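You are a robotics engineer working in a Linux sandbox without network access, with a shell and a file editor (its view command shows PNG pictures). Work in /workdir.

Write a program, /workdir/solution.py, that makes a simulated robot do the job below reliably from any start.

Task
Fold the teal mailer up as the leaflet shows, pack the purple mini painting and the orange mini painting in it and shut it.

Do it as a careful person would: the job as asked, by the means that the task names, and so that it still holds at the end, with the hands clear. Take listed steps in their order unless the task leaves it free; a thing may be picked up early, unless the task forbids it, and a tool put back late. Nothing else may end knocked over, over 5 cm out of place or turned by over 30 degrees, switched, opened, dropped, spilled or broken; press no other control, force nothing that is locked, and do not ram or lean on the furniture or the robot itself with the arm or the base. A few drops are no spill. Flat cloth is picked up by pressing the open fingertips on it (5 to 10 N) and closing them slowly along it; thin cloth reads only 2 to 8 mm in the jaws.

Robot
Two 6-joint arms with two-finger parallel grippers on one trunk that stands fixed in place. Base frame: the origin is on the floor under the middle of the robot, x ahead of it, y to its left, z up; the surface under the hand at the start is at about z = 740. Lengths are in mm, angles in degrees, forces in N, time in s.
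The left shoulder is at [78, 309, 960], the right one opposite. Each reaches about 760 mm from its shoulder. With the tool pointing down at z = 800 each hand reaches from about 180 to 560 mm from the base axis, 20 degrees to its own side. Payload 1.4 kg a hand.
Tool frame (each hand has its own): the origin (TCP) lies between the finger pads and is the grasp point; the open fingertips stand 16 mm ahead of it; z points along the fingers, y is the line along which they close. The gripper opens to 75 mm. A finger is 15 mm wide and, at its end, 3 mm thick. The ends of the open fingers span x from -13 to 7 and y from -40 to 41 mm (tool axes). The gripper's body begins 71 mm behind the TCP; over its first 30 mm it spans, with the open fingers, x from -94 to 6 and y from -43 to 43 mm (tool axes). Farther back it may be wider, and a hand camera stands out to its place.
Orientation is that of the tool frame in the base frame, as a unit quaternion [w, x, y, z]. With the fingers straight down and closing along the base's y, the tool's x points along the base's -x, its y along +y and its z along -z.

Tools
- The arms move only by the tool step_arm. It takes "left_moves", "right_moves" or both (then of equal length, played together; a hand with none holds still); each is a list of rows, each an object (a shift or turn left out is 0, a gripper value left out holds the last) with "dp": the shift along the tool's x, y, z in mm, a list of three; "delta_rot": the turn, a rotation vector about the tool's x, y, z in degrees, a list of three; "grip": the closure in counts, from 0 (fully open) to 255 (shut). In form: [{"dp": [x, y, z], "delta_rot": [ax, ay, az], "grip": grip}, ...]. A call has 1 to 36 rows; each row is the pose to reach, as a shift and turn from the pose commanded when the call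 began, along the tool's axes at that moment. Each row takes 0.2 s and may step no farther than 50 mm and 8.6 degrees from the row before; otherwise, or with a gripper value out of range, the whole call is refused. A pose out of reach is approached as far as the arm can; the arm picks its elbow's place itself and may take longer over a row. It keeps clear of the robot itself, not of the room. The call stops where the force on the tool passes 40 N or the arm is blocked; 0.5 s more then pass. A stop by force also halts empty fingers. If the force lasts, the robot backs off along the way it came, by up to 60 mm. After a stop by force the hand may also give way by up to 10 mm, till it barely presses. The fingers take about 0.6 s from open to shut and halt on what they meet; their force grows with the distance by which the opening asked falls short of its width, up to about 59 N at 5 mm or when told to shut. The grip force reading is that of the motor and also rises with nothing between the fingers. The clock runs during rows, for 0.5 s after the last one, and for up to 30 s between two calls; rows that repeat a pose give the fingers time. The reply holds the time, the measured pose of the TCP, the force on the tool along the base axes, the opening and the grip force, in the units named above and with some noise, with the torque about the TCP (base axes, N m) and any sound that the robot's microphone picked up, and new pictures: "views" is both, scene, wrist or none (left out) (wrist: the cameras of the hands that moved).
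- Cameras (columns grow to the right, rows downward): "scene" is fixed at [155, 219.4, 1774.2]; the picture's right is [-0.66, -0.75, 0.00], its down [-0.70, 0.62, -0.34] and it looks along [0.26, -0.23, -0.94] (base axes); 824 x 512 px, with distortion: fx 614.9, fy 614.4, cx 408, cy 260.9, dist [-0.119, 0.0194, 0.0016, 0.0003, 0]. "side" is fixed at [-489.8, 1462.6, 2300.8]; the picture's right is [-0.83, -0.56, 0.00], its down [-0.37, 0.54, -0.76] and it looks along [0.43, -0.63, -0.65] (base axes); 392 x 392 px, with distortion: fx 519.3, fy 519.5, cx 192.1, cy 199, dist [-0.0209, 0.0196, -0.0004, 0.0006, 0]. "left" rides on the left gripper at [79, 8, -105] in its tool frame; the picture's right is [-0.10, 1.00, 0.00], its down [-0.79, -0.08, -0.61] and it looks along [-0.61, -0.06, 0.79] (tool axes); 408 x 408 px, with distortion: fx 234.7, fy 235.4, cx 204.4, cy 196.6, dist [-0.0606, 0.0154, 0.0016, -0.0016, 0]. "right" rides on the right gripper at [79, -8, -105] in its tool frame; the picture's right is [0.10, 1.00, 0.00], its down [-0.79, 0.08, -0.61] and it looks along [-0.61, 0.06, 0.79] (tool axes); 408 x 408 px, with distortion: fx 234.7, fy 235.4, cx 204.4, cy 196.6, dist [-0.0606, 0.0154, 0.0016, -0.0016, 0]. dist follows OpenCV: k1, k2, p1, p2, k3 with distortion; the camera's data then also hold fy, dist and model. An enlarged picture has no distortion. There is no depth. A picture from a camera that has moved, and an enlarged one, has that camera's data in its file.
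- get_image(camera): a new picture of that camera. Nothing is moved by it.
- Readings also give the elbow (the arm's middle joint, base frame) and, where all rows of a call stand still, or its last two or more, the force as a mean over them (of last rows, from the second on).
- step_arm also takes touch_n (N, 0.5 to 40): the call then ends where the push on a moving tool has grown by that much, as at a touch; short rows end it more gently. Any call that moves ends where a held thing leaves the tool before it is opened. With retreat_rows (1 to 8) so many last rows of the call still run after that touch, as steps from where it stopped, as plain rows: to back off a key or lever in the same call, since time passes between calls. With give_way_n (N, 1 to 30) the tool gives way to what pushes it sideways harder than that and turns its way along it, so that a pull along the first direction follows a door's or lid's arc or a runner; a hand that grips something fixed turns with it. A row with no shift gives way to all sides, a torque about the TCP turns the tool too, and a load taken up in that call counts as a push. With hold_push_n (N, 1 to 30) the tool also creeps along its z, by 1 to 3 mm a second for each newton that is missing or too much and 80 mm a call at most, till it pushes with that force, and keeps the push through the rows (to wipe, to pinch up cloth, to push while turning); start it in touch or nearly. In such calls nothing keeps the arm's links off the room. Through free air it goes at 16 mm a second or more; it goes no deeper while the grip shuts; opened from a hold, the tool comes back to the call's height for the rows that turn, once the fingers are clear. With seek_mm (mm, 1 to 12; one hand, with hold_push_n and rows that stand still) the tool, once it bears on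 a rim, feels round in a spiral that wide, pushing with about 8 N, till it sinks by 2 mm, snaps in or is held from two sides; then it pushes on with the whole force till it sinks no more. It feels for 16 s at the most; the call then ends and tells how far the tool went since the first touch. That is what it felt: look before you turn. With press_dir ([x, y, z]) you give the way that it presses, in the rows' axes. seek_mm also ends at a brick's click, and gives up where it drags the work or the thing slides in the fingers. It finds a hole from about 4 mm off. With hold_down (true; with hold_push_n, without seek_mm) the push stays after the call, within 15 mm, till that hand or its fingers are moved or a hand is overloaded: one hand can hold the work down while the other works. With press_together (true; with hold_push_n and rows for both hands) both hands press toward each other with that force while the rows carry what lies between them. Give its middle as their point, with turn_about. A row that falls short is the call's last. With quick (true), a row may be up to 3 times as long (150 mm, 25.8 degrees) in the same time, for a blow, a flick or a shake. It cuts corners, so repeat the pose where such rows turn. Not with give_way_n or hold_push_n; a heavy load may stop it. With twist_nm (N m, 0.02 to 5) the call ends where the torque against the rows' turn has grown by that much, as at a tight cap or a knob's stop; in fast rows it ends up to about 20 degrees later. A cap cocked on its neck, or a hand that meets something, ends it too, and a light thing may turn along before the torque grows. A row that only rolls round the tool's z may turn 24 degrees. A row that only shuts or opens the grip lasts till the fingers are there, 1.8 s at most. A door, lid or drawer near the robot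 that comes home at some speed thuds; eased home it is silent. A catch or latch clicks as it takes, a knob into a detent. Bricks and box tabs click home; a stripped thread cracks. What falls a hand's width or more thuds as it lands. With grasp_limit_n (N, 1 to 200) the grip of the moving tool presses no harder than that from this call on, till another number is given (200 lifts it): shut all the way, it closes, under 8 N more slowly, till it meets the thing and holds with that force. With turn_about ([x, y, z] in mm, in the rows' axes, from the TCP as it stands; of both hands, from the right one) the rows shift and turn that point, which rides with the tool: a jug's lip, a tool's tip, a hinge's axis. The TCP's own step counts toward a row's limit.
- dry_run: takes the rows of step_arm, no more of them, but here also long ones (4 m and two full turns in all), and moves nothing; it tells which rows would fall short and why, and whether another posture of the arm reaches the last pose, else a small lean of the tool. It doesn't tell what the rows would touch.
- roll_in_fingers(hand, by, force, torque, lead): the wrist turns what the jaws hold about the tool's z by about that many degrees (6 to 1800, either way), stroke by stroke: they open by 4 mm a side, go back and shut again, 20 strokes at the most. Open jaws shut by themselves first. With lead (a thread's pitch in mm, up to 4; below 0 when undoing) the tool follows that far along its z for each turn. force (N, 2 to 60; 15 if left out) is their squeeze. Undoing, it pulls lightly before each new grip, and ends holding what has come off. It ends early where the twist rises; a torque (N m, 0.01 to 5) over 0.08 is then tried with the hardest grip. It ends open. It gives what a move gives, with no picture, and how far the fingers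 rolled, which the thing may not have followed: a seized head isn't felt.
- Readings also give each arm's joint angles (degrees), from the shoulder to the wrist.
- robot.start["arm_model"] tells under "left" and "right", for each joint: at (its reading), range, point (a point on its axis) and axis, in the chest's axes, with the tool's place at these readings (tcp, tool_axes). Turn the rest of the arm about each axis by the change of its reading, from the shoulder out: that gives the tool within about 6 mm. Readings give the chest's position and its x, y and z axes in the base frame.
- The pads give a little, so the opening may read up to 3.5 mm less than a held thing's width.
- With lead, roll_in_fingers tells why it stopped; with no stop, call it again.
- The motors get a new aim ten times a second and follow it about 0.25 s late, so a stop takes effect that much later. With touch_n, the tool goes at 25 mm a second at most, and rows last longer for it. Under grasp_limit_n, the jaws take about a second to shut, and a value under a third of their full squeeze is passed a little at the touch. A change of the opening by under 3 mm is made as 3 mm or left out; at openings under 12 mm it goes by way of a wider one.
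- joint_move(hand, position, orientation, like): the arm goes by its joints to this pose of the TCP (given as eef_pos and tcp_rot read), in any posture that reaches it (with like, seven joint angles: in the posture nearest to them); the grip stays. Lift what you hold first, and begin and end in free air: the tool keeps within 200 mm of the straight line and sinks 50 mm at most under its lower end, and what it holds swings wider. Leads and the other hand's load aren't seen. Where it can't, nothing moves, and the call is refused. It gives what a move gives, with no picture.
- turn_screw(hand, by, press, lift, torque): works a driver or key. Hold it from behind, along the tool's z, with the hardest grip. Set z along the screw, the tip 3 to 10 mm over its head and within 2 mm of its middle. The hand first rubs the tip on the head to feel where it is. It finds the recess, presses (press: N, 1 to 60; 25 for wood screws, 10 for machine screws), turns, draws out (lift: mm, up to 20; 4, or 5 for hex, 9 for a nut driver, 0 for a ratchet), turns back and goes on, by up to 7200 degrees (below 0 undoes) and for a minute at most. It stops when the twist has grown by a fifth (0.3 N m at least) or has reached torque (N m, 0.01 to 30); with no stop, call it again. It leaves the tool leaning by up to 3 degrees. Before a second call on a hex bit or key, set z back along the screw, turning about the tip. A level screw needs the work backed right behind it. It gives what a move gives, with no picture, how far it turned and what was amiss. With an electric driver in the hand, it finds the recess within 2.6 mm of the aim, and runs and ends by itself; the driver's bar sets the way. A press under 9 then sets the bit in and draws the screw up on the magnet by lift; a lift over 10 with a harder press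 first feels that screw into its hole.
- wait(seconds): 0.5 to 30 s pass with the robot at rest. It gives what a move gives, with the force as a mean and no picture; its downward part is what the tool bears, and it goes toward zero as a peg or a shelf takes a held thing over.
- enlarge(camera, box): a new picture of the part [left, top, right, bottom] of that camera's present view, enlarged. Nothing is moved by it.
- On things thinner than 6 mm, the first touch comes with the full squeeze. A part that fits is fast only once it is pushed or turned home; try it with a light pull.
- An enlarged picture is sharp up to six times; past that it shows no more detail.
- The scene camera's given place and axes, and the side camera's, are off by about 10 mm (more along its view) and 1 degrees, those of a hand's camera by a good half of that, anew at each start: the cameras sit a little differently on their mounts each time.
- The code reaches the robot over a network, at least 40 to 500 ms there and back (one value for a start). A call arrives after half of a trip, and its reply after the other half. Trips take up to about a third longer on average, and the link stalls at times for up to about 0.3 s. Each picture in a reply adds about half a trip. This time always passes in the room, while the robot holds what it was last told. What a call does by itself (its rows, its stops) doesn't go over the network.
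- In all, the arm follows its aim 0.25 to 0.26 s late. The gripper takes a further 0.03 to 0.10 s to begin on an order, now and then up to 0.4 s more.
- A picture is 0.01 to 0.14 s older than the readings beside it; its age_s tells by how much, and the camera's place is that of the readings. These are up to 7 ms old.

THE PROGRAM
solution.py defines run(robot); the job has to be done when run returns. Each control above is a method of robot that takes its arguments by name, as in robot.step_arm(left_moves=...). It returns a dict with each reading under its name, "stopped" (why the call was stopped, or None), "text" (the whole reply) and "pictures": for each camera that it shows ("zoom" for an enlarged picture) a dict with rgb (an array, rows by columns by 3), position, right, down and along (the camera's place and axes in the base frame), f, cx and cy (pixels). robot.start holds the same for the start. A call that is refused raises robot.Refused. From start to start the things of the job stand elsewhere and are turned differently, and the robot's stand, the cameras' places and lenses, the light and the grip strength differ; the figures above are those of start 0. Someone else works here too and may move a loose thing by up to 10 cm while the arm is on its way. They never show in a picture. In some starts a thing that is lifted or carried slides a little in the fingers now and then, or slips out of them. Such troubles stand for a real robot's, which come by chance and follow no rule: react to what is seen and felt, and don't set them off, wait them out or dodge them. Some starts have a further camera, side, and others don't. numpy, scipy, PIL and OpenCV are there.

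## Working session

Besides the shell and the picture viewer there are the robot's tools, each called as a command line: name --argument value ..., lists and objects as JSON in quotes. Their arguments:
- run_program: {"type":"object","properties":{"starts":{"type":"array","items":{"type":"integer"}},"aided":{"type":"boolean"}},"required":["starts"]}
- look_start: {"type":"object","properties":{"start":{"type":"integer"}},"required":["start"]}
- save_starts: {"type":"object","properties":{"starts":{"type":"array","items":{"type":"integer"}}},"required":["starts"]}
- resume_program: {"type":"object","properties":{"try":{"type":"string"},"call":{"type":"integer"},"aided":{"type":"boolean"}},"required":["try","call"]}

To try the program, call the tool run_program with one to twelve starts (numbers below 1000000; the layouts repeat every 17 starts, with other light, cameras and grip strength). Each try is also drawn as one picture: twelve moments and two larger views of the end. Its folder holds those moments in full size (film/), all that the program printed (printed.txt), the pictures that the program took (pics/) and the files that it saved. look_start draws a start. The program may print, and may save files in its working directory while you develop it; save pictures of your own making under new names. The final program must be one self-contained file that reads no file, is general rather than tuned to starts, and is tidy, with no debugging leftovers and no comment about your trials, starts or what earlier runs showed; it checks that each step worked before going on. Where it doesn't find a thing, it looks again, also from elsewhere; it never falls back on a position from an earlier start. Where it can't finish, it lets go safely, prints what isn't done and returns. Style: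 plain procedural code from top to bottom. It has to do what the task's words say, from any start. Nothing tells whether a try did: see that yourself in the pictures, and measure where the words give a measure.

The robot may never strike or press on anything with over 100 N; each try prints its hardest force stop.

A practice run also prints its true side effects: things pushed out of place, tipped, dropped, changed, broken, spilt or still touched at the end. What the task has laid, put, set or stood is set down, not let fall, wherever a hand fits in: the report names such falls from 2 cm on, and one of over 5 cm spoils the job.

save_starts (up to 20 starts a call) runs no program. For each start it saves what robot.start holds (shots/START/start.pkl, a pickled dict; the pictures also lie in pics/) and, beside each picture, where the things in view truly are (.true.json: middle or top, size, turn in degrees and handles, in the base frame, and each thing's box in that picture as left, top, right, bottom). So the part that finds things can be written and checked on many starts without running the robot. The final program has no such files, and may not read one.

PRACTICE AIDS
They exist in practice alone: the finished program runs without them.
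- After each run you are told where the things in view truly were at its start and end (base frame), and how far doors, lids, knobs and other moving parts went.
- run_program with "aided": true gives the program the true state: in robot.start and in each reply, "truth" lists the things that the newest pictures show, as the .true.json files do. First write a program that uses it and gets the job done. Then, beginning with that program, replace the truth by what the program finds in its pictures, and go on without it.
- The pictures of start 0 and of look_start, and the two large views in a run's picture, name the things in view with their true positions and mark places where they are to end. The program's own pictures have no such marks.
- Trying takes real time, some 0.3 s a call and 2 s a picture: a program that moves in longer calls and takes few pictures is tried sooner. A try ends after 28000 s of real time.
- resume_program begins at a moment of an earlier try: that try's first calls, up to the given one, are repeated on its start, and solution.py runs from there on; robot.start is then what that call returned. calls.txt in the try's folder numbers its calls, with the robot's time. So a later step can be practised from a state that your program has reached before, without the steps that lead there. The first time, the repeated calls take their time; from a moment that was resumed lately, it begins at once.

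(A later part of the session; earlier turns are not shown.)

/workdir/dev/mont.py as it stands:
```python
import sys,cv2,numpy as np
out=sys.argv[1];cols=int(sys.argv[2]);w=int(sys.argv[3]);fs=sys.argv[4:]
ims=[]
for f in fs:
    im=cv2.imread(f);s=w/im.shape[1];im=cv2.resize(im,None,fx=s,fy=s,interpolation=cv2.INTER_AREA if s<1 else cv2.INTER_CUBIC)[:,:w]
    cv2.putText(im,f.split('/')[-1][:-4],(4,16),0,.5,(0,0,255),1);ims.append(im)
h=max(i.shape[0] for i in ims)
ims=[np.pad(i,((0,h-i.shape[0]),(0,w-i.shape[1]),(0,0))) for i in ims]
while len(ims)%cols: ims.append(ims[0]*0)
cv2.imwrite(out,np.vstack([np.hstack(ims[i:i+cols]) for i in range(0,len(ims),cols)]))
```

```bash
cd /workdir; cp dev/final_c.py solution.py; cd dev; python3 mont.py /tmp/m.png 3 500 ../runs/116_start132/pics/*.png ../runs/117_start134/pics/*.png
```

```text
(no output)
```

View /tmp/m.png

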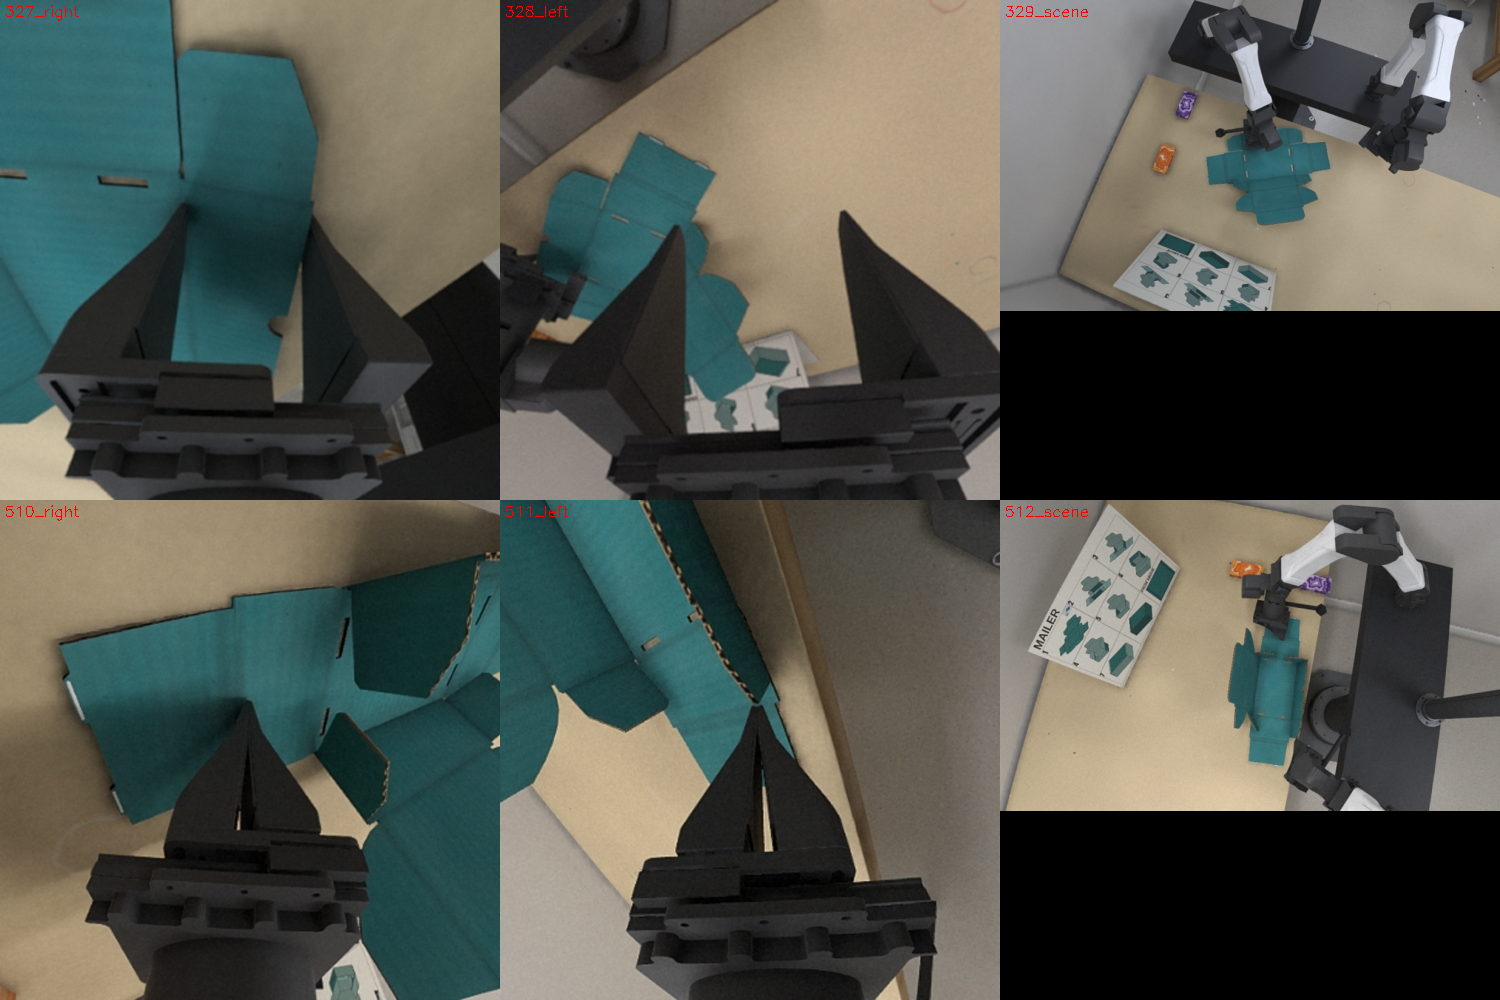

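```bash
cd /workdir; md5sum solution.py dev/final_c.py; python3 /tmp/undef.py; grep -nE 'NOTE|DBG|SEEN|truth|open\(|pickle' solution.py | head; ls runs | tail -4
```

```text
b5c64bd093acebed09f146ac7e87e8d3  solution.py
b5c64bd093acebed09f146ac7e87e8d3  dev/final_c.py
undefined set()
unused ['run'] dups []
long 0
115_start139
115_start140
116_start132
117_start134
```

run_program --starts '[141,142,143,144,145,146,147,148,149,150]'

```text
start 141: the program ran to its end; ended at 1725 s after 788 calls; force stops 0; side effects: none; picture: runs/118_start141/film.png
truly, at the start (base frame, mm): teal mailer middle [280.0, 42.0, 741.0], turned -84.0 degrees; purple mini painting middle [244.0, -334.0, 749.0], turned 78.0 degrees; teal mailer inside top [284.0, 42.0, 743.0], turned -84.0 degrees; orange mini painting middle [521.0, -201.0, 749.0], turned 18.0 degrees; teal mailer front wall middle [193.0, 32.0, 741.0], turned to 0.0 degrees (shut 90.0, open 0.0); teal mailer back wall middle [368.0, 51.0, 741.0], turned to -0.0 degrees (shut 90.0, open 0.0); teal mailer left outer wall middle [267.0, 161.0, 741.0], turned to -0.0 degrees (shut 90.0, open 0.0); teal mailer left front ear middle [182.0, 142.0, 741.0], turned to -0.0 degrees (shut 90.0, open 0.0); teal mailer left back ear middle [355.0, 160.0, 741.0], turned to 0.0 degrees (shut 90.0, open 0.0); teal mailer right outer wall middle [293.0, -78.0, 741.0], turned to -0.0 degrees (shut 90.0, open 0.0); teal mailer left wall top middle [264.0, 196.0, 741.0], turned to 0.0 degrees (shut 90.0, open 0.0); teal mailer right front ear middle [206.0, -77.0, 741.0], turned to -0.0 degrees (shut 90.0, open 0.0); teal mailer right back ear middle [378.0, -58.0, 741.0], turned to 0.0 degrees (shut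 90.0, open 0.0); teal mailer right wall top middle [297.0, -112.0, 741.0], turned to 0.0 degrees (shut 90.0, open 0.0); teal mailer lid middle [454.0, 60.0, 741.0], turned to -0.0 degrees (shut 90.0, open 0.0); teal mailer left inner wall middle [260.0, 230.0, 741.0], turned to 0.0 degrees (shut 90.0, open 0.0)
truly, at the end (base frame, mm): teal mailer middle [373.0, 10.0, 741.0], turned -92.0 degrees; purple mini painting middle [368.0, 11.0, 752.0], turned -92.0 degrees; teal mailer inside top [377.0, 10.0, 743.0], turned -92.0 degrees; orange mini painting middle [367.0, 8.0, 770.0], turned 87.0 degrees; teal mailer right wall top middle [369.0, -75.0, 804.0], turned to 92.2 degrees (shut 90.0, open 0.0); teal mailer right front ear middle [338.0, -74.0, 772.0], turned to 89.5 degrees (shut 90.0, open 0.0); teal mailer right outer wall middle [369.0, -78.0, 773.0], turned to 89.6 degrees (shut 90.0, open 0.0); teal mailer right inner wall middle [369.0, -71.0, 773.0], turned to 87.1 degrees (shut 90.0, open 0.0); teal mailer right lid wing middle [371.0, -65.0, 779.0], turned to 95.4 degrees (shut 90.0, open 0.0); teal mailer left wall top middle [376.0, 95.0, 804.0], turned to 93.6 degrees (shut 90.0, open 0.0); teal mailer right back ear middle [400.0, -76.0, 771.0], turned to 89.5 degrees (shut 90.0, open 0.0); teal mailer left front ear middle [344.0, 96.0, 772.0], turned to 89.5 degrees (shut 90.0, open 0.0); teal mailer left outer wall middle [376.0, 98.0, 773.0], turned to 89.6 degrees (shut 90.0, open 0.0); teal mailer left inner wall middle [376.0, 91.0, 773.0], turned to 85.7 degrees (shut 90.0, open 0.0); teal mailer left lid wing middle [377.0, 86.0, 779.0], turned to 92.7 degrees (shut 90.0, open 0.0); teal mailer left back ear middle [407.0, 94.0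, 771.0], turned to 89.5 degrees (shut 90.0, open 0.0)
truly, parts that move: teal mailer front wall turns from 90 (shut) to 0 (open) degrees: 0 at the start, 0 to 140.4 on the way, 89.3 at the end; teal mailer back wall turns from 90 (shut) to 0 (open) degrees: -0 at the start, -0.9 to 132.3 on the way, 91.1 at the end; teal mailer left outer wall turns from 90 (shut) to 0 (open) degrees: -0 at the start, -0.1 to 90.5 on the way, 89.6 at the end; teal mailer left front ear turns from 90 (shut) to 0 (open) degrees: -0 at the start, -11.3 to 162.4 on the way, 89.5 at the end; teal mailer left back ear turns from 90 (shut) to 0 (open) degrees: 0 at the start, -5.6 to 160.2 on the way, 89.5 at the end; teal mailer right outer wall turns from 90 (shut) to 0 (open) degrees: -0 at the start, -6.7 to 90.9 on the way, 89.6 at the end; teal mailer left wall top turns from 90 (shut) to 0 (open) degrees: 0 at the start, 0 to 98.7 on the way, 93.6 at the end; teal mailer right front ear turns from 90 (shut) to 0 (open) degrees: -0 at the start, -11.3 to 160.5 on the way, 89.5 at the end
the mailer is folded, packed and shut

start 142: the program ran to its end; ended at 677 s after 500 calls; force stops 0; side effects: none; picture: runs/118_start142/film.png
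truly, at the start (base frame, mm): teal mailer middle [454.0, 139.0, 741.0], turned 49.0 degrees; purple mini painting middle [551.0, -137.0, 749.0], turned 64.0 degrees; teal mailer inside top [451.0, 141.0, 743.0], turned 49.0 degrees; orange mini painting middle [407.0, -123.0, 749.0], turned 76.0 degrees; teal mailer back wall middle [388.0, 197.0, 741.0], turned to -0.0 degrees (shut 90.0, open 0.0); teal mailer left back ear middle [317.0, 113.0, 741.0], turned to 0.0 degrees (shut 90.0, open 0.0); teal mailer lid middle [323.0, 253.0, 741.0], turned to -0.0 degrees (shut 90.0, open 0.0); teal mailer left lid wing middle [257.0, 178.0, 741.0], turned to 0.0 degrees (shut 90.0, open 0.0); teal mailer left outer wall middle [375.0, 48.0, 741.0], turned to -0.0 degrees (shut 90.0, open 0.0); teal mailer right back ear middle [461.0, 279.0, 741.0], turned to 0.0 degrees (shut 90.0, open 0.0); teal mailer left wall top middle [352.0, 22.0, 741.0], turned to 0.0 degrees (shut 90.0, open 0.0); teal mailer right lid wing middle [388.0, 329.0, 741.0], turned to 0.0 degrees (shut 90.0, open 0.0); teal mailer tuck flap middle [260.0, 308.0, 741.0], turned to -0.0 degrees (shut 90.0, open 0.0); teal mailer left inner wall middle [330.0, -4.0, 741.0], turned to 0.0 degrees (shut 90.0, open 0.0); teal mailer right outer wall middle [533.0, 229.0, 741.0], turned to -0.0 degrees (shut 90.0, open 0.0); teal mailer front wall middle [520.0, 81.0, 741.0], turned to 0.0 degrees (shut 90.0, open 0.0)
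truly, at the end (base frame, mm): teal mailer middle [454.0, 139.0, 741.0], turned 49.0 degrees; purple mini painting middle [331.0, -333.0, 749.0], turned 0.0 degrees; teal mailer inside top [451.0, 141.0, 743.0], turned 49.0 degrees; orange mini painting middle [407.0, -123.0, 749.0], turned 76.0 degrees; teal mailer tuck flap middle [260.0, 308.0, 741.0], turned to -0.0 degrees (shut 90.0, open 0.0); teal mailer lid middle [323.0, 253.0, 741.0], turned to -0.0 degrees (shut 90.0, open 0.0); teal mailer right lid wing middle [388.0, 329.0, 741.0], turned to 0.0 degrees (shut 90.0, open 0.0); teal mailer left lid wing middle [257.0, 178.0, 741.0], turned to 0.0 degrees (shut 90.0, open 0.0); teal mailer back wall middle [388.0, 197.0, 741.0], turned to -0.0 degrees (shut 90.0, open 0.0); teal mailer right back ear middle [461.0, 279.0, 741.0], turned to 0.0 degrees (shut 90.0, open 0.0); teal mailer left back ear middle [317.0, 113.0, 741.0], turned to 0.0 degrees (shut 90.0, open 0.0); teal mailer right outer wall middle [533.0, 229.0, 741.0], turned to -0.0 degrees (shut 90.0, open 0.0); teal mailer left inner wall middle [330.0, -4.0, 741.0], turned to 0.0 degrees (shut 90.0, open 0.0); teal mailer right wall top middle [556.0, 255.0, 741.0], turned to 0.0 degrees (shut 90.0, open 0.0); teal mailer right inner wall middle [578.0, 281.0, 741.0], turned to 0.0 degrees (shut 90.0, open 0.0); teal mailer left wall top middle [352.0, 22.0, 741.0], turned to 0.0 degrees (shut 90.0, open 0.0)
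truly, parts that move: teal mailer back wall turns from 90 (shut) to 0 (open) degrees: -0 at the start, -0 to -0 on the way, -0 at the end; teal mailer left back ear turns from 90 (shut) to 0 (open) degrees: 0 at the start, 0 to 0 on the way, 0 at the end; teal mailer lid turns from 90 (shut) to 0 (open) degrees: -0 at the start, -0 to -0 on the way, -0 at the end; teal mailer left lid wing turns from 90 (shut) to 0 (open) degrees: 0 at the start, 0 to 0 on the way, 0 at the end; teal mailer left outer wall turns from 90 (shut) to 0 (open) degrees: -0 at the start, -0 to -0 on the way, -0 at the end; teal mailer right back ear turns from 90 (shut) to 0 (open) degrees: 0 at the start, 0 to 0 on the way, 0 at the end; teal mailer left wall top turns from 90 (shut) to 0 (open) degrees: 0 at the start, 0 to 0 on the way, 0 at the end; teal mailer right lid wing turns from 90 (shut) to 0 (open) degrees: 0 at the start, 0 to 0 on the way, 0 at the end
trying again, as the orange painting could not be gripped
trying again, as the orange painting could not be gripped
trying again, as the orange painting could not be gripped
stopped, as the orange painting could not be gripped
not done: laying the orange painting aside; laying the blank out; lifting the back wall; folding the front wall up; folding the back wall up; folding the right ears in; folding the left ears in; locking the right side; locking the left side; packing the purple painting; packing the orange painting; folding the right wing and the flap in; folding the left wing in; shutting the lid; taking the hands away

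start 143: the program ran to its end; ended at 2062 s after 995 calls; force stops 1, the hardest at 40 N; side effects: none; picture: runs/118_start143/film.png
truly, at the start (base frame, mm): teal mailer middle [323.0, 199.0, 741.0], turned -108.0 degrees; purple mini painting middle [353.0, -182.0, 749.0], turned -9.0 degrees; teal mailer inside top [327.0, 198.0, 743.0], turned -108.0 degrees; orange mini painting middle [553.0, -90.0, 749.0], turned 62.0 degrees; teal mailer front wall middle [239.0, 225.0, 741.0], turned to 0.0 degrees (shut 90.0, open 0.0); teal mailer back wall middle [407.0, 172.0, 741.0], turned to -0.0 degrees (shut 90.0, open 0.0); teal mailer left outer wall middle [359.0, 313.0, 741.0], turned to -0.0 degrees (shut 90.0, open 0.0); teal mailer right inner wall middle [265.0, 19.0, 741.0], turned to 0.0 degrees (shut 90.0, open 0.0); teal mailer left front ear middle [273.0, 330.0, 741.0], turned to -0.0 degrees (shut 90.0, open 0.0); teal mailer left back ear middle [439.0, 277.0, 741.0], turned to 0.0 degrees (shut 90.0, open 0.0); teal mailer left wall top middle [370.0, 347.0, 741.0], turned to 0.0 degrees (shut 90.0, open 0.0); teal mailer right wall top middle [276.0, 51.0, 741.0], turned to 0.0 degrees (shut 90.0, open 0.0); teal mailer right outer wall middle [286.0, 85.0, 741.0], turned to -0.0 degrees (shut 90.0, open 0.0); teal mailer right back ear middle [372.0, 68.0, 741.0], turned to 0.0 degrees (shut 90.0, open 0.0); teal mailer right front ear middle [207.0, 120.0, 741.0], turned to -0.0 degrees (shut 90.0, open 0.0); teal mailer left inner wall middle [380.0, 379.0, 741.0], turned to 0.0 degrees (shut 90.0, open 0.0)
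truly, at the end (base frame, mm): teal mailer middle [360.0, 21.0, 741.0], turned -89.0 degrees; purple mini painting middle [359.0, 18.0, 752.0], turned 91.0 degrees; teal mailer inside top [364.0, 22.0, 743.0], turned -89.0 degrees; orange mini painting middle [358.0, 19.0, 770.0], turned 90.0 degrees; teal mailer right wall top middle [361.0, -64.0, 805.0], turned to 84.8 degrees (shut 90.0, open 0.0); teal mailer right front ear middle [329.0, -64.0, 772.0], turned to 89.5 degrees (shut 90.0, open 0.0); teal mailer right outer wall middle [361.0, -67.0, 773.0], turned to 89.6 degrees (shut 90.0, open 0.0); teal mailer right inner wall middle [361.0, -60.0, 774.0], turned to 94.5 degrees (shut 90.0, open 0.0); teal mailer right lid wing middle [362.0, -51.0, 779.0], turned to 101.3 degrees (shut 90.0, open 0.0); teal mailer left wall top middle [359.0, 107.0, 804.0], turned to 92.9 degrees (shut 90.0, open 0.0); teal mailer right back ear middle [392.0, -63.0, 771.0], turned to 89.5 degrees (shut 90.0, open 0.0); teal mailer left front ear middle [327.0, 106.0, 772.0], turned to 89.5 degrees (shut 90.0, open 0.0); teal mailer left outer wall middle [359.0, 110.0, 773.0], turned to 89.6 degrees (shut 90.0, open 0.0); teal mailer left lid wing middle [360.0, 99.0, 779.0], turned to 89.2 degrees (shut 90.0, open 0.0); teal mailer left inner wall middle [359.0, 103.0, 773.0], turned to 86.4 degrees (shut 90.0, open 0.0); teal mailer left back ear middle [390.0, 107.0, 771.0], turned to 89.5 degrees (shut 90.0, open 0.0)
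truly, parts that move: teal mailer front wall turns from 90 (shut) to 0 (open) degrees: 0 at the start, 0 to 138.2 on the way, 89.3 at the end; teal mailer back wall turns from 90 (shut) to 0 (open) degrees: -0 at the start, -0.3 to 123.2 on the way, 91 at the end; teal mailer left outer wall turns from 90 (shut) to 0 (open) degrees: -0 at the start, -0.1 to 90.6 on the way, 89.6 at the end; teal mailer right inner wall turns from 90 (shut) to 0 (open) degrees: 0 at the start, 0 to 109.5 on the way, 94.5 at the end; teal mailer left front ear turns from 90 (shut) to 0 (open) degrees: -0 at the start, -6.8 to 166 on the way, 89.5 at the end; teal mailer left back ear turns from 90 (shut) to 0 (open) degrees: 0 at the start, -3.7 to 162.1 on the way, 89.5 at the end; teal mailer left wall top turns from 90 (shut) to 0 (open) degrees: 0 at the start, 0 to 98.5 on the way, 92.9 at the end; teal mailer right wall top turns from 90 (shut) to 0 (open) degrees: 0 at the start, 0 to 92.9 on the way, 84.8 at the end
trying again, as a move was cut short: stopped in row 2 (left hand): the force on the tool passed its limit at 40 N (the readings are from after the stop); the commanded pose is now the measured one
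the mailer is folded, packed and shut

start 144: the program ran to its end; ended at 1474 s after 797 calls; force stops 0; side effects: none; picture: runs/118_start144/film.png
truly, at the start (base frame, mm): teal mailer middle [337.0, 148.0, 741.0], turned -81.0 degrees; purple mini painting middle [231.0, -116.0, 749.0], turned 81.0 degrees; teal mailer inside top [340.0, 149.0, 743.0], turned -81.0 degrees; orange mini painting middle [424.0, -203.0, 749.0], turned 102.0 degrees; teal mailer front wall middle [250.0, 134.0, 741.0], turned to 0.0 degrees (shut 90.0, open 0.0); teal mailer back wall middle [424.0, 162.0, 741.0], turned to -0.0 degrees (shut 90.0, open 0.0); teal mailer right front ear middle [268.0, 26.0, 741.0], turned to -0.0 degrees (shut 90.0, open 0.0); teal mailer left front ear middle [234.0, 243.0, 741.0], turned to -0.0 degrees (shut 90.0, open 0.0); teal mailer right outer wall middle [355.0, 30.0, 741.0], turned to -0.0 degrees (shut 90.0, open 0.0); teal mailer left outer wall middle [318.0, 267.0, 741.0], turned to -0.0 degrees (shut 90.0, open 0.0); teal mailer right wall top middle [361.0, -5.0, 741.0], turned to 0.0 degrees (shut 90.0, open 0.0); teal mailer left wall top middle [312.0, 301.0, 741.0], turned to 0.0 degrees (shut 90.0, open 0.0); teal mailer right back ear middle [439.0, 53.0, 741.0], turned to 0.0 degrees (shut 90.0, open 0.0); teal mailer left back ear middle [405.0, 270.0, 741.0], turned to 0.0 degrees (shut 90.0, open 0.0); teal mailer right inner wall middle [366.0, -39.0, 741.0], turned to 0.0 degrees (shut 90.0, open 0.0); teal mailer left inner wall middle [307.0, 335.0, 741.0], turned to 0.0 degrees (shut 90.0, open 0.0)
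truly, at the end (base frame, mm): teal mailer middle [367.0, 20.0, 741.0], turned -89.0 degrees; purple mini painting middle [364.0, 18.0, 752.0], turned 93.0 degrees; teal mailer inside top [371.0, 20.0, 743.0], turned -89.0 degrees; orange mini painting middle [363.0, 21.0, 770.0], turned 95.0 degrees; teal mailer right wall top middle [369.0, -65.0, 805.0], turned to 87.6 degrees (shut 90.0, open 0.0); teal mailer right front ear middle [337.0, -65.0, 772.0], turned to 89.5 degrees (shut 90.0, open 0.0); teal mailer right outer wall middle [369.0, -68.0, 773.0], turned to 89.6 degrees (shut 90.0, open 0.0); teal mailer left wall top middle [366.0, 105.0, 804.0], turned to 91.6 degrees (shut 90.0, open 0.0); teal mailer right inner wall middle [369.0, -61.0, 774.0], turned to 91.7 degrees (shut 90.0, open 0.0); teal mailer right lid wing middle [370.0, -54.0, 779.0], turned to 95.7 degrees (shut 90.0, open 0.0); teal mailer right back ear middle [400.0, -64.0, 771.0], turned to 89.5 degrees (shut 90.0, open 0.0); teal mailer left front ear middle [334.0, 105.0, 772.0], turned to 89.5 degrees (shut 90.0, open 0.0); teal mailer left outer wall middle [366.0, 109.0, 773.0], turned to 89.6 degrees (shut 90.0, open 0.0); teal mailer left lid wing middle [367.0, 98.0, 779.0], turned to 89.3 degrees (shut 90.0, open 0.0); teal mailer left inner wall middle [366.0, 102.0, 773.0], turned to 87.8 degrees (shut 90.0, open 0.0); teal mailer left back ear middle [397.0, 106.0, 771.0], turned to 89.5 degrees (shut 90.0, open 0.0)
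truly, parts that move: teal mailer front wall turns from 90 (shut) to 0 (open) degrees: 0 at the start, 0 to 139.4 on the way, 89.3 at the end; teal mailer back wall turns from 90 (shut) to 0 (open) degrees: -0 at the start, -0.4 to 125.6 on the way, 91 at the end; teal mailer right front ear turns from 90 (shut) to 0 (open) degrees: -0 at the start, -9.2 to 159.6 on the way, 89.5 at the end; teal mailer left front ear turns from 90 (shut) to 0 (open) degrees: -0 at the start, -9.2 to 166.2 on the way, 89.5 at the end; teal mailer right outer wall turns from 90 (shut) to 0 (open) degrees: -0 at the start, -6 to 91.8 on the way, 89.6 at the end; teal mailer left outer wall turns from 90 (shut) to 0 (open) degrees: -0 at the start, -0.1 to 90.5 on the way, 89.6 at the end; teal mailer right wall top turns from 90 (shut) to 0 (open) degrees: 0 at the start, -0.1 to 95.4 on the way, 87.6 at the end; teal mailer left wall top turns from 90 (shut) to 0 (open) degrees: 0 at the start, 0 to 99.1 on the way, 91.6 at the end
the mailer is folded, packed and shut

start 145: the program ran to its end; ended at 1456 s after 810 calls; force stops 0; side effects: none; picture: runs/118_start145/film.png
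truly, at the start (base frame, mm): teal mailer middle [358.0, 193.0, 741.0], turned -69.0 degrees; purple mini painting middle [413.0, -178.0, 749.0], turned -68.0 degrees; teal mailer inside top [362.0, 195.0, 743.0], turned -69.0 degrees; orange mini painting middle [555.0, -48.0, 749.0], turned -26.0 degrees; teal mailer right front ear middle [316.0, 60.0, 741.0], turned to -0.0 degrees (shut 90.0, open 0.0); teal mailer left outer wall middle [316.0, 305.0, 741.0], turned to -0.0 degrees (shut 90.0, open 0.0); teal mailer left front ear middle [238.0, 265.0, 741.0], turned to -0.0 degrees (shut 90.0, open 0.0); teal mailer front wall middle [276.0, 162.0, 741.0], turned to 0.0 degrees (shut 90.0, open 0.0); teal mailer left wall top middle [304.0, 338.0, 741.0], turned to 0.0 degrees (shut 90.0, open 0.0); teal mailer right inner wall middle [425.0, 16.0, 741.0], turned to 0.0 degrees (shut 90.0, open 0.0); teal mailer left back ear middle [401.0, 327.0, 741.0], turned to 0.0 degrees (shut 90.0, open 0.0); teal mailer right wall top middle [413.0, 48.0, 741.0], turned to 0.0 degrees (shut 90.0, open 0.0); teal mailer left inner wall middle [292.0, 370.0, 741.0], turned to 0.0 degrees (shut 90.0, open 0.0); teal mailer back wall middle [441.0, 224.0, 741.0], turned to -0.0 degrees (shut 90.0, open 0.0); teal mailer right outer wall middle [401.0, 81.0, 741.0], turned to -0.0 degrees (shut 90.0, open 0.0); teal mailer left lid wing middle [486.0, 349.0, 741.0], turned to 0.0 degrees (shut 90.0, open 0.0)
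truly, at the end (base frame, mm): teal mailer middle [369.0, 14.0, 741.0], turned -92.0 degrees; teal mailer inside top [373.0, 14.0, 743.0], turned -92.0 degrees; orange mini painting middle [366.0, 14.0, 770.0], turned 87.0 degrees; teal mailer right wall top middle [366.0, -71.0, 805.0], turned to 89.7 degrees (shut 90.0, open 0.0); teal mailer right front ear middle [334.0, -70.0, 772.0], turned to 89.5 degrees (shut 90.0, open 0.0); teal mailer right outer wall middle [366.0, -74.0, 773.0], turned to 89.6 degrees (shut 90.0, open 0.0); teal mailer right inner wall middle [366.0, -67.0, 774.0], turned to 89.6 degrees (shut 90.0, open 0.0); teal mailer right lid wing middle [368.0, -59.0, 779.0], turned to 99.2 degrees (shut 90.0, open 0.0); teal mailer right back ear middle [397.0, -72.0, 771.0], turned to 89.5 degrees (shut 90.0, open 0.0); teal mailer left wall top middle [372.0, 99.0, 804.0], turned to 90.8 degrees (shut 90.0, open 0.0); teal mailer left front ear middle [341.0, 100.0, 772.0], turned to 89.5 degrees (shut 90.0, open 0.0); teal mailer left outer wall middle [373.0, 103.0, 773.0], turned to 89.6 degrees (shut 90.0, open 0.0); teal mailer left lid wing middle [373.0, 91.0, 779.0], turned to 89.0 degrees (shut 90.0, open 0.0); teal mailer left inner wall middle [372.0, 96.0, 773.0], turned to 88.6 degrees (shut 90.0, open 0.0); teal mailer left back ear middle [403.0, 98.0, 771.0], turned to 89.5 degrees (shut 90.0, open 0.0); teal mailer lid middle [370.0, 14.0, 802.0], turned to 91.4 degrees (shut 90.0, open 0.0)
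truly, parts that move: teal mailer right front ear turns from 90 (shut) to 0 (open) degrees: -0 at the start, -4.7 to 151.5 on the way, 89.5 at the end; teal mailer left outer wall turns from 90 (shut) to 0 (open) degrees: -0 at the start, -0.1 to 90.5 on the way, 89.6 at the end; teal mailer left front ear turns from 90 (shut) to 0 (open) degrees: -0 at the start, -4.7 to 165.2 on the way, 89.5 at the end; teal mailer front wall turns from 90 (shut) to 0 (open) degrees: 0 at the start, 0 to 137.1 on the way, 89.3 at the end; teal mailer left wall top turns from 90 (shut) to 0 (open) degrees: 0 at the start, 0 to 98.9 on the way, 90.8 at the end; teal mailer right inner wall turns from 90 (shut) to 0 (open) degrees: 0 at the start, 0 to 107.3 on the way, 89.6 at the end; teal mailer left back ear turns from 90 (shut) to 0 (open) degrees: 0 at the start, -3.9 to 159.3 on the way, 89.5 at the end; teal mailer right wall top turns from 90 (shut) to 0 (open) degrees: 0 at the start, 0 to 90.9 on the way, 89.7 at the end
the mailer is folded, packed and shut

start 146: the program ran to its end; ended at 1686 s after 759 calls; force stops 0; side effects: none; picture: runs/118_start146/film.png
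truly, at the start (base frame, mm): teal mailer middle [380.0, -3.0, 741.0], turned -65.0 degrees; purple mini painting middle [250.0, -315.0, 749.0], turned -98.0 degrees; teal mailer inside top [384.0, -1.0, 743.0], turned -65.0 degrees; orange mini painting middle [203.0, -148.0, 749.0], turned -61.0 degrees; teal mailer right front ear middle [349.0, -139.0, 741.0], turned to -0.0 degrees (shut 90.0, open 0.0); teal mailer right inner wall middle [461.0, -174.0, 741.0], turned to 0.0 degrees (shut 90.0, open 0.0); teal mailer right wall top middle [446.0, -143.0, 741.0], turned to 0.0 degrees (shut 90.0, open 0.0); teal mailer right outer wall middle [431.0, -111.0, 741.0], turned to -0.0 degrees (shut 90.0, open 0.0); teal mailer left inner wall middle [299.0, 168.0, 741.0], turned to 0.0 degrees (shut 90.0, open 0.0); teal mailer left wall top middle [314.0, 137.0, 741.0], turned to 0.0 degrees (shut 90.0, open 0.0); teal mailer front wall middle [301.0, -40.0, 741.0], turned to 0.0 degrees (shut 90.0, open 0.0); teal mailer left back ear middle [411.0, 134.0, 741.0], turned to 0.0 degrees (shut 90.0, open 0.0); teal mailer left outer wall middle [329.0, 106.0, 741.0], turned to -0.0 degrees (shut 90.0, open 0.0); teal mailer right back ear middle [505.0, -65.0, 741.0], turned to 0.0 degrees (shut 90.0, open 0.0); teal mailer left lid wing middle [495.0, 163.0, 741.0], turned to 0.0 degrees (shut 90.0, open 0.0); teal mailer left front ear middle [255.0, 59.0, 741.0], turned to -0.0 degrees (shut 90.0, open 0.0)
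truly, at the end (base frame, mm): teal mailer middle [369.0, 11.0, 741.0], turned -93.0 degrees; purple mini painting middle [371.0, 9.0, 752.0], turned -93.0 degrees; teal mailer inside top [373.0, 11.0, 743.0], turned -93.0 degrees; orange mini painting middle [366.0, 11.0, 770.0], turned 87.0 degrees; teal mailer right wall top middle [365.0, -74.0, 804.0], turned to 92.7 degrees (shut 90.0, open 0.0); teal mailer right front ear middle [334.0, -73.0, 772.0], turned to 89.5 degrees (shut 90.0, open 0.0); teal mailer right outer wall middle [365.0, -78.0, 773.0], turned to 89.6 degrees (shut 90.0, open 0.0); teal mailer right inner wall middle [366.0, -70.0, 773.0], turned to 86.6 degrees (shut 90.0, open 0.0); teal mailer left wall top middle [373.0, 96.0, 804.0], turned to 93.6 degrees (shut 90.0, open 0.0); teal mailer right lid wing middle [367.0, -63.0, 779.0], turned to 98.6 degrees (shut 90.0, open 0.0); teal mailer right back ear middle [396.0, -76.0, 771.0], turned to 89.5 degrees (shut 90.0, open 0.0); teal mailer left front ear middle [342.0, 97.0, 772.0], turned to 89.5 degrees (shut 90.0, open 0.0); teal mailer left outer wall middle [374.0, 99.0, 773.0], turned to 89.6 degrees (shut 90.0, open 0.0); teal mailer left inner wall middle [373.0, 92.0, 773.0], turned to 85.7 degrees (shut 90.0, open 0.0); teal mailer left lid wing middle [374.0, 86.0, 779.0], turned to 93.2 degrees (shut 90.0, open 0.0); teal mailer left back ear middle [404.0, 94.0, 771.0], turned to 89.5 degrees (shut 90.0, open 0.0)
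truly, parts that move: teal mailer right front ear turns from 90 (shut) to 0 (open) degrees: -0 at the start, -8.7 to 157.9 on the way, 89.5 at the end; teal mailer right inner wall turns from 90 (shut) to 0 (open) degrees: 0 at the start, 0 to 103.7 on the way, 86.6 at the end; teal mailer right wall top turns from 90 (shut) to 0 (open) degrees: 0 at the start, 0 to 95.3 on the way, 92.7 at the end; teal mailer right outer wall turns from 90 (shut) to 0 (open) degrees: -0 at the start, -6.8 to 91.9 on the way, 89.6 at the end; teal mailer left inner wall turns from 90 (shut) to 0 (open) degrees: 0 at the start, 0 to 107.8 on the way, 85.7 at the end; teal mailer left wall top turns from 90 (shut) to 0 (open) degrees: 0 at the start, 0 to 98.6 on the way, 93.6 at the end; teal mailer front wall turns from 90 (shut) to 0 (open) degrees: 0 at the start, 0 to 139.1 on the way, 89.4 at the end; teal mailer left back ear turns from 90 (shut) to 0 (open) degrees: 0 at the start, -5.9 to 161.5 on the way, 89.5 at the end
the mailer is folded, packed and shut

start 147: the program ran to its end; ended at 1334 s after 736 calls; force stops 0; side effects: none; picture: runs/118_start147/film.png
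truly, at the start (base frame, mm): teal mailer middle [405.0, 61.0, 741.0], turned -70.0 degrees; purple mini painting middle [314.0, -186.0, 749.0], turned -115.0 degrees; teal mailer inside top [409.0, 62.0, 743.0], turned -70.0 degrees; orange mini painting middle [477.0, -279.0, 749.0], turned 2.0 degrees; teal mailer front wall middle [323.0, 30.0, 741.0], turned to 0.0 degrees (shut 90.0, open 0.0); teal mailer left front ear middle [285.0, 134.0, 741.0], turned to -0.0 degrees (shut 90.0, open 0.0); teal mailer right front ear middle [362.0, -72.0, 741.0], turned to -0.0 degrees (shut 90.0, open 0.0); teal mailer left outer wall middle [363.0, 173.0, 741.0], turned to -0.0 degrees (shut 90.0, open 0.0); teal mailer left wall top middle [351.0, 206.0, 741.0], turned to 0.0 degrees (shut 90.0, open 0.0); teal mailer right wall top middle [459.0, -84.0, 741.0], turned to 0.0 degrees (shut 90.0, open 0.0); teal mailer right outer wall middle [447.0, -52.0, 741.0], turned to -0.0 degrees (shut 90.0, open 0.0); teal mailer right inner wall middle [471.0, -116.0, 741.0], turned to 0.0 degrees (shut 90.0, open 0.0); teal mailer left inner wall middle [339.0, 238.0, 741.0], turned to 0.0 degrees (shut 90.0, open 0.0); teal mailer back wall middle [487.0, 92.0, 741.0], turned to -0.0 degrees (shut 90.0, open 0.0); teal mailer left back ear middle [448.0, 194.0, 741.0], turned to 0.0 degrees (shut 90.0, open 0.0); teal mailer right back ear middle [524.0, -12.0, 741.0], turned to 0.0 degrees (shut 90.0, open 0.0)
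truly, at the end (base frame, mm): teal mailer middle [354.0, 17.0, 741.0], turned -91.0 degrees; purple mini painting middle [351.0, 18.0, 752.0], turned -92.0 degrees; teal mailer inside top [358.0, 17.0, 743.0], turned -91.0 degrees; orange mini painting middle [349.0, 14.0, 770.0], turned 90.0 degrees; teal mailer right wall top middle [353.0, -68.0, 804.0], turned to 91.7 degrees (shut 90.0, open 0.0); teal mailer right front ear middle [321.0, -68.0, 772.0], turned to 89.5 degrees (shut 90.0, open 0.0); teal mailer right outer wall middle [353.0, -71.0, 773.0], turned to 89.6 degrees (shut 90.0, open 0.0); teal mailer right inner wall middle [353.0, -64.0, 773.0], turned to 87.7 degrees (shut 90.0, open 0.0); teal mailer left wall top middle [355.0, 102.0, 804.0], turned to 91.8 degrees (shut 90.0, open 0.0); teal mailer right lid wing middle [354.0, -56.0, 779.0], turned to 98.9 degrees (shut 90.0, open 0.0); teal mailer right back ear middle [384.0, -68.0, 771.0], turned to 89.5 degrees (shut 90.0, open 0.0); teal mailer left front ear middle [323.0, 102.0, 772.0], turned to 89.5 degrees (shut 90.0, open 0.0); teal mailer left outer wall middle [355.0, 106.0, 773.0], turned to 89.6 degrees (shut 90.0, open 0.0); teal mailer left lid wing middle [356.0, 94.0, 779.0], turned to 90.2 degrees (shut 90.0, open 0.0); teal mailer left inner wall middle [355.0, 98.0, 773.0], turned to 87.5 degrees (shut 90.0, open 0.0); teal mailer left back ear middle [386.0, 102.0, 771.0], turned to 89.5 degrees (shut 90.0, open 0.0)
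truly, parts that move: teal mailer front wall turns from 90 (shut) to 0 (open) degrees: 0 at the start, 0 to 139.5 on the way, 89.4 at the end; teal mailer left front ear turns from 90 (shut) to 0 (open) degrees: -0 at the start, -9.4 to 165.9 on the way, 89.5 at the end; teal mailer right front ear turns from 90 (shut) to 0 (open) degrees: -0 at the start, -9.4 to 158 on the way, 89.5 at the end; teal mailer left outer wall turns from 90 (shut) to 0 (open) degrees: -0 at the start, -0.1 to 90.6 on the way, 89.6 at the end; teal mailer left wall top turns from 90 (shut) to 0 (open) degrees: 0 at the start, 0 to 99.1 on the way, 91.8 at the end; teal mailer right wall top turns from 90 (shut) to 0 (open) degrees: 0 at the start, 0 to 97.7 on the way, 91.7 at the end; teal mailer right outer wall turns from 90 (shut) to 0 (open) degrees: -0 at the start, -6.3 to 91.6 on the way, 89.6 at the end; teal mailer right inner wall turns from 90 (shut) to 0 (open) degrees: 0 at the start, 0 to 106.7 on the way, 87.7 at the end
the mailer is folded, packed and shut

start 148: the program ran to its end; ended at 1662 s after 828 calls; force stops 0; side effects: none; picture: runs/118_start148/film.png
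truly, at the start (base frame, mm): teal mailer middle [307.0, 132.0, 741.0], turned -55.0 degrees; purple mini painting middle [292.0, -189.0, 749.0], turned 66.0 degrees; teal mailer inside top [310.0, 135.0, 743.0], turned -55.0 degrees; orange mini painting middle [410.0, -179.0, 749.0], turned 63.0 degrees; teal mailer right front ear middle [300.0, -8.0, 741.0], turned to -0.0 degrees (shut 90.0, open 0.0); teal mailer front wall middle [236.0, 82.0, 741.0], turned to 0.0 degrees (shut 90.0, open 0.0); teal mailer back wall middle [379.0, 183.0, 741.0], turned to -0.0 degrees (shut 90.0, open 0.0); teal mailer right inner wall middle [416.0, -22.0, 741.0], turned to 0.0 degrees (shut 90.0, open 0.0); teal mailer right wall top middle [396.0, 6.0, 741.0], turned to 0.0 degrees (shut 90.0, open 0.0); teal mailer left outer wall middle [238.0, 230.0, 741.0], turned to -0.0 degrees (shut 90.0, open 0.0); teal mailer right outer wall middle [376.0, 34.0, 741.0], turned to -0.0 degrees (shut 90.0, open 0.0); teal mailer left front ear middle [173.0, 172.0, 741.0], turned to -0.0 degrees (shut 90.0, open 0.0); teal mailer left back ear middle [315.0, 272.0, 741.0], turned to 0.0 degrees (shut 90.0, open 0.0); teal mailer right back ear middle [441.0, 92.0, 741.0], turned to 0.0 degrees (shut 90.0, open 0.0); teal mailer left wall top middle [218.0, 259.0, 741.0], turned to 0.0 degrees (shut 90.0, open 0.0); teal mailer left inner wall middle [198.0, 287.0, 741.0], turned to 0.0 degrees (shut 90.0, open 0.0)
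truly, at the end (base frame, mm): teal mailer middle [357.0, 37.0, 741.0], turned -88.0 degrees; purple mini painting middle [350.0, 35.0, 752.0], turned 91.0 degrees; teal mailer inside top [361.0, 37.0, 743.0], turned -88.0 degrees; orange mini painting middle [350.0, 34.0, 770.0], turned 91.0 degrees; teal mailer right wall top middle [359.0, -48.0, 805.0], turned to 83.6 degrees (shut 90.0, open 0.0); teal mailer right front ear middle [327.0, -49.0, 772.0], turned to 89.5 degrees (shut 90.0, open 0.0); teal mailer right outer wall middle [359.0, -52.0, 773.0], turned to 89.6 degrees (shut 90.0, open 0.0); teal mailer right inner wall middle [359.0, -45.0, 774.0], turned to 95.7 degrees (shut 90.0, open 0.0); teal mailer right lid wing middle [360.0, -37.0, 779.0], turned to 97.3 degrees (shut 90.0, open 0.0); teal mailer left wall top middle [354.0, 122.0, 805.0], turned to 88.9 degrees (shut 90.0, open 0.0); teal mailer right back ear middle [390.0, -47.0, 771.0], turned to 89.5 degrees (shut 90.0, open 0.0); teal mailer left front ear middle [323.0, 121.0, 772.0], turned to 89.5 degrees (shut 90.0, open 0.0); teal mailer left outer wall middle [354.0, 125.0, 773.0], turned to 89.6 degrees (shut 90.0, open 0.0); teal mailer left lid wing middle [356.0, 114.0, 779.0], turned to 89.1 degrees (shut 90.0, open 0.0); teal mailer left inner wall middle [355.0, 118.0, 774.0], turned to 90.4 degrees (shut 90.0, open 0.0); teal mailer left back ear middle [385.0, 123.0, 771.0], turned to 89.5 degrees (shut 90.0, open 0.0)
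truly, parts that move: teal mailer right front ear turns from 90 (shut) to 0 (open) degrees: -0 at the start, -10 to 154.5 on the way, 89.5 at the end; teal mailer front wall turns from 90 (shut) to 0 (open) degrees: 0 at the start, 0 to 139.7 on the way, 89.3 at the end; teal mailer back wall turns from 90 (shut) to 0 (open) degrees: -0 at the start, -1.2 to 104.4 on the way, 91.1 at the end; teal mailer right inner wall turns from 90 (shut) to 0 (open) degrees: 0 at the start, 0 to 106.9 on the way, 95.7 at the end; teal mailer right wall top turns from 90 (shut) to 0 (open) degrees: 0 at the start, 0 to 92.1 on the way, 83.6 at the end; teal mailer left outer wall turns from 90 (shut) to 0 (open) degrees: -0 at the start, -0.1 to 90.4 on the way, 89.6 at the end; teal mailer right outer wall turns from 90 (shut) to 0 (open) degrees: -0 at the start, -6.5 to 92 on the way, 89.6 at the end; teal mailer left front ear turns from 90 (shut) to 0 (open) degrees: -0 at the start, -10 to 165.1 on the way, 89.5 at the end
the mailer is folded, packed and shut

start 149: the program ran to its end; ended at 1629 s after 787 calls; force stops 0; side effects: none; picture: runs/118_start149/film.png
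truly, at the start (base frame, mm): teal mailer middle [406.0, 162.0, 741.0], turned -101.0 degrees; purple mini painting middle [425.0, -284.0, 749.0], turned -94.0 degrees; teal mailer inside top [410.0, 161.0, 743.0], turned -101.0 degrees; orange mini painting middle [561.0, -176.0, 749.0], turned 108.0 degrees; teal mailer right front ear middle [300.0, 70.0, 741.0], turned to -0.0 degrees (shut 90.0, open 0.0); teal mailer front wall middle [320.0, 179.0, 741.0], turned to 0.0 degrees (shut 90.0, open 0.0); teal mailer right outer wall middle [383.0, 44.0, 741.0], turned to -0.0 degrees (shut 90.0, open 0.0); teal mailer right wall top middle [376.0, 10.0, 741.0], turned to 0.0 degrees (shut 90.0, open 0.0); teal mailer right inner wall middle [369.0, -24.0, 741.0], turned to 0.0 degrees (shut 90.0, open 0.0); teal mailer left front ear middle [342.0, 286.0, 741.0], turned to -0.0 degrees (shut 90.0, open 0.0); teal mailer right back ear middle [470.0, 37.0, 741.0], turned to 0.0 degrees (shut 90.0, open 0.0); teal mailer back wall middle [492.0, 145.0, 741.0], turned to -0.0 degrees (shut 90.0, open 0.0); teal mailer left outer wall middle [429.0, 279.0, 741.0], turned to -0.0 degrees (shut 90.0, open 0.0); teal mailer left wall top middle [436.0, 314.0, 741.0], turned to 0.0 degrees (shut 90.0, open 0.0); teal mailer left back ear middle [512.0, 253.0, 741.0], turned to 0.0 degrees (shut 90.0, open 0.0); teal mailer right lid wing middle [558.0, 29.0, 741.0], turned to 0.0 degrees (shut 90.0, open 0.0)
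truly, at the end (base frame, mm): teal mailer middle [350.0, 28.0, 741.0], turned -89.0 degrees; purple mini painting middle [346.0, 28.0, 752.0], turned -89.0 degrees; teal mailer inside top [354.0, 28.0, 743.0], turned -89.0 degrees; orange mini painting middle [346.0, 28.0, 770.0], turned 92.0 degrees; teal mailer right wall top middle [352.0, -57.0, 804.0], turned to 93.6 degrees (shut 90.0, open 0.0); teal mailer right front ear middle [320.0, -58.0, 772.0], turned to 89.5 degrees (shut 90.0, open 0.0); teal mailer right outer wall middle [352.0, -60.0, 773.0], turned to 89.6 degrees (shut 90.0, open 0.0); teal mailer right inner wall middle [352.0, -53.0, 773.0], turned to 85.8 degrees (shut 90.0, open 0.0); teal mailer right lid wing middle [353.0, -47.0, 779.0], turned to 94.2 degrees (shut 90.0, open 0.0); teal mailer left wall top middle [349.0, 113.0, 804.0], turned to 92.8 degrees (shut 90.0, open 0.0); teal mailer right back ear middle [383.0, -56.0, 771.0], turned to 89.5 degrees (shut 90.0, open 0.0); teal mailer left front ear middle [317.0, 113.0, 772.0], turned to 89.5 degrees (shut 90.0, open 0.0); teal mailer left outer wall middle [349.0, 117.0, 773.0], turned to 89.6 degrees (shut 90.0, open 0.0); teal mailer left inner wall middle [349.0, 110.0, 773.0], turned to 86.5 degrees (shut 90.0, open 0.0); teal mailer left lid wing middle [350.0, 105.0, 779.0], turned to 91.2 degrees (shut 90.0, open 0.0); teal mailer left back ear middle [379.0, 114.0, 771.0], turned to 89.5 degrees (shut 90.0, open 0.0)
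truly, parts that move: teal mailer right front ear turns from 90 (shut) to 0 (open) degrees: -0 at the start, -9 to 154.9 on the way, 89.5 at the end; teal mailer front wall turns from 90 (shut) to 0 (open) degrees: 0 at the start, 0 to 139.3 on the way, 89.3 at the end; teal mailer right outer wall turns from 90 (shut) to 0 (open) degrees: -0 at the start, -6 to 92.1 on the way, 89.6 at the end; teal mailer right wall top turns from 90 (shut) to 0 (open) degrees: 0 at the start, 0 to 94.9 on the way, 93.6 at the end; teal mailer right inner wall turns from 90 (shut) to 0 (open) degrees: 0 at the start, 0 to 105.8 on the way, 85.8 at the end; teal mailer left front ear turns from 90 (shut) to 0 (open) degrees: -0 at the start, -9 to 164.1 on the way, 89.5 at the end; teal mailer right back ear turns from 90 (shut) to 0 (open) degrees: 0 at the start, -4.7 to 147.5 on the way, 89.5 at the end; teal mailer back wall turns from 90 (shut) to 0 (open) degrees: -0 at the start, -0.6 to 126.2 on the way, 91.1 at the end
the mailer is folded, packed and shut

start 150: the program ran to its end; ended at 1530 s after 774 calls; force stops 0; side effects: none; picture: runs/118_start150/film.png
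truly, at the start (base frame, mm): teal mailer middle [352.0, 299.0, 741.0], turned -97.0 degrees; purple mini painting middle [445.0, -45.0, 749.0], turned -46.0 degrees; teal mailer inside top [356.0, 299.0, 743.0], turned -97.0 degrees; orange mini painting middle [274.0, -7.0, 749.0], turned 51.0 degrees; teal mailer front wall middle [265.0, 309.0, 741.0], turned to 0.0 degrees (shut 90.0, open 0.0); teal mailer left front ear middle [279.0, 418.0, 741.0], turned to -0.0 degrees (shut 90.0, open 0.0); teal mailer left outer wall middle [366.0, 418.0, 741.0], turned to -0.0 degrees (shut 90.0, open 0.0); teal mailer right front ear middle [254.0, 200.0, 741.0], turned to -0.0 degrees (shut 90.0, open 0.0); teal mailer left wall top middle [370.0, 453.0, 741.0], turned to 0.0 degrees (shut 90.0, open 0.0); teal mailer right outer wall middle [338.0, 180.0, 741.0], turned to -0.0 degrees (shut 90.0, open 0.0); teal mailer back wall middle [440.0, 289.0, 741.0], turned to -0.0 degrees (shut 90.0, open 0.0); teal mailer left back ear middle [451.0, 398.0, 741.0], turned to 0.0 degrees (shut 90.0, open 0.0); teal mailer left inner wall middle [374.0, 487.0, 741.0], turned to 0.0 degrees (shut 90.0, open 0.0); teal mailer right wall top middle [334.0, 145.0, 741.0], turned to 0.0 degrees (shut 90.0, open 0.0); teal mailer right back ear middle [426.0, 180.0, 741.0], turned to 0.0 degrees (shut 90.0, open 0.0); teal mailer right inner wall middle [331.0, 111.0, 741.0], turned to 0.0 degrees (shut 90.0, open 0.0)
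truly, at the end (base frame, mm): teal mailer middle [360.0, 18.0, 741.0], turned -90.0 degrees; purple mini painting middle [358.0, 15.0, 752.0], turned -90.0 degrees; teal mailer inside top [364.0, 18.0, 743.0], turned -90.0 degrees; orange mini painting middle [357.0, 17.0, 770.0], turned 91.0 degrees; teal mailer right wall top middle [360.0, -68.0, 804.0], turned to 93.4 degrees (shut 90.0, open 0.0); teal mailer right front ear middle [328.0, -68.0, 772.0], turned to 89.5 degrees (shut 90.0, open 0.0); teal mailer right outer wall middle [360.0, -71.0, 773.0], turned to 89.6 degrees (shut 90.0, open 0.0); teal mailer right inner wall middle [360.0, -64.0, 773.0], turned to 86.0 degrees (shut 90.0, open 0.0); teal mailer right lid wing middle [361.0, -57.0, 779.0], turned to 95.3 degrees (shut 90.0, open 0.0); teal mailer left wall top middle [360.0, 103.0, 805.0], turned to 90.4 degrees (shut 90.0, open 0.0); teal mailer right back ear middle [390.0, -68.0, 771.0], turned to 89.5 degrees (shut 90.0, open 0.0); teal mailer left front ear middle [328.0, 103.0, 772.0], turned to 89.5 degrees (shut 90.0, open 0.0); teal mailer left outer wall middle [360.0, 106.0, 773.0], turned to 89.6 degrees (shut 90.0, open 0.0); teal mailer left lid wing middle [361.0, 95.0, 779.0], turned to 89.3 degrees (shut 90.0, open 0.0); teal mailer left inner wall middle [360.0, 99.0, 773.0], turned to 88.9 degrees (shut 90.0, open 0.0); teal mailer left back ear middle [391.0, 103.0, 771.0], turned to 89.5 degrees (shut 90.0, open 0.0)
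truly, parts that move: teal mailer front wall turns from 90 (shut) to 0 (open) degrees: 0 at the start, 0 to 138.9 on the way, 89.2 at the end; teal mailer left front ear turns from 90 (shut) to 0 (open) degrees: -0 at the start, -8.2 to 163 on the way, 89.5 at the end; teal mailer left outer wall turns from 90 (shut) to 0 (open) degrees: -0 at the start, -0.1 to 90.5 on the way, 89.6 at the end; teal mailer right front ear turns from 90 (shut) to 0 (open) degrees: -0 at the start, -8.2 to 156.3 on the way, 89.5 at the end; teal mailer left wall top turns from 90 (shut) to 0 (open) degrees: 0 at the start, 0 to 99.4 on the way, 90.4 at the end; teal mailer right outer wall turns from 90 (shut) to 0 (open) degrees: -0 at the start, -5.3 to 91.8 on the way, 89.6 at the end; teal mailer back wall turns from 90 (shut) to 0 (open) degrees: -0 at the start, -0.4 to 124.7 on the way, 91.1 at the end; teal mailer left back ear turns from 90 (shut) to 0 (open) degrees: 0 at the start, -4.9 to 156 on the way, 89.5 at the end
the mailer is folded, packed and shut
```

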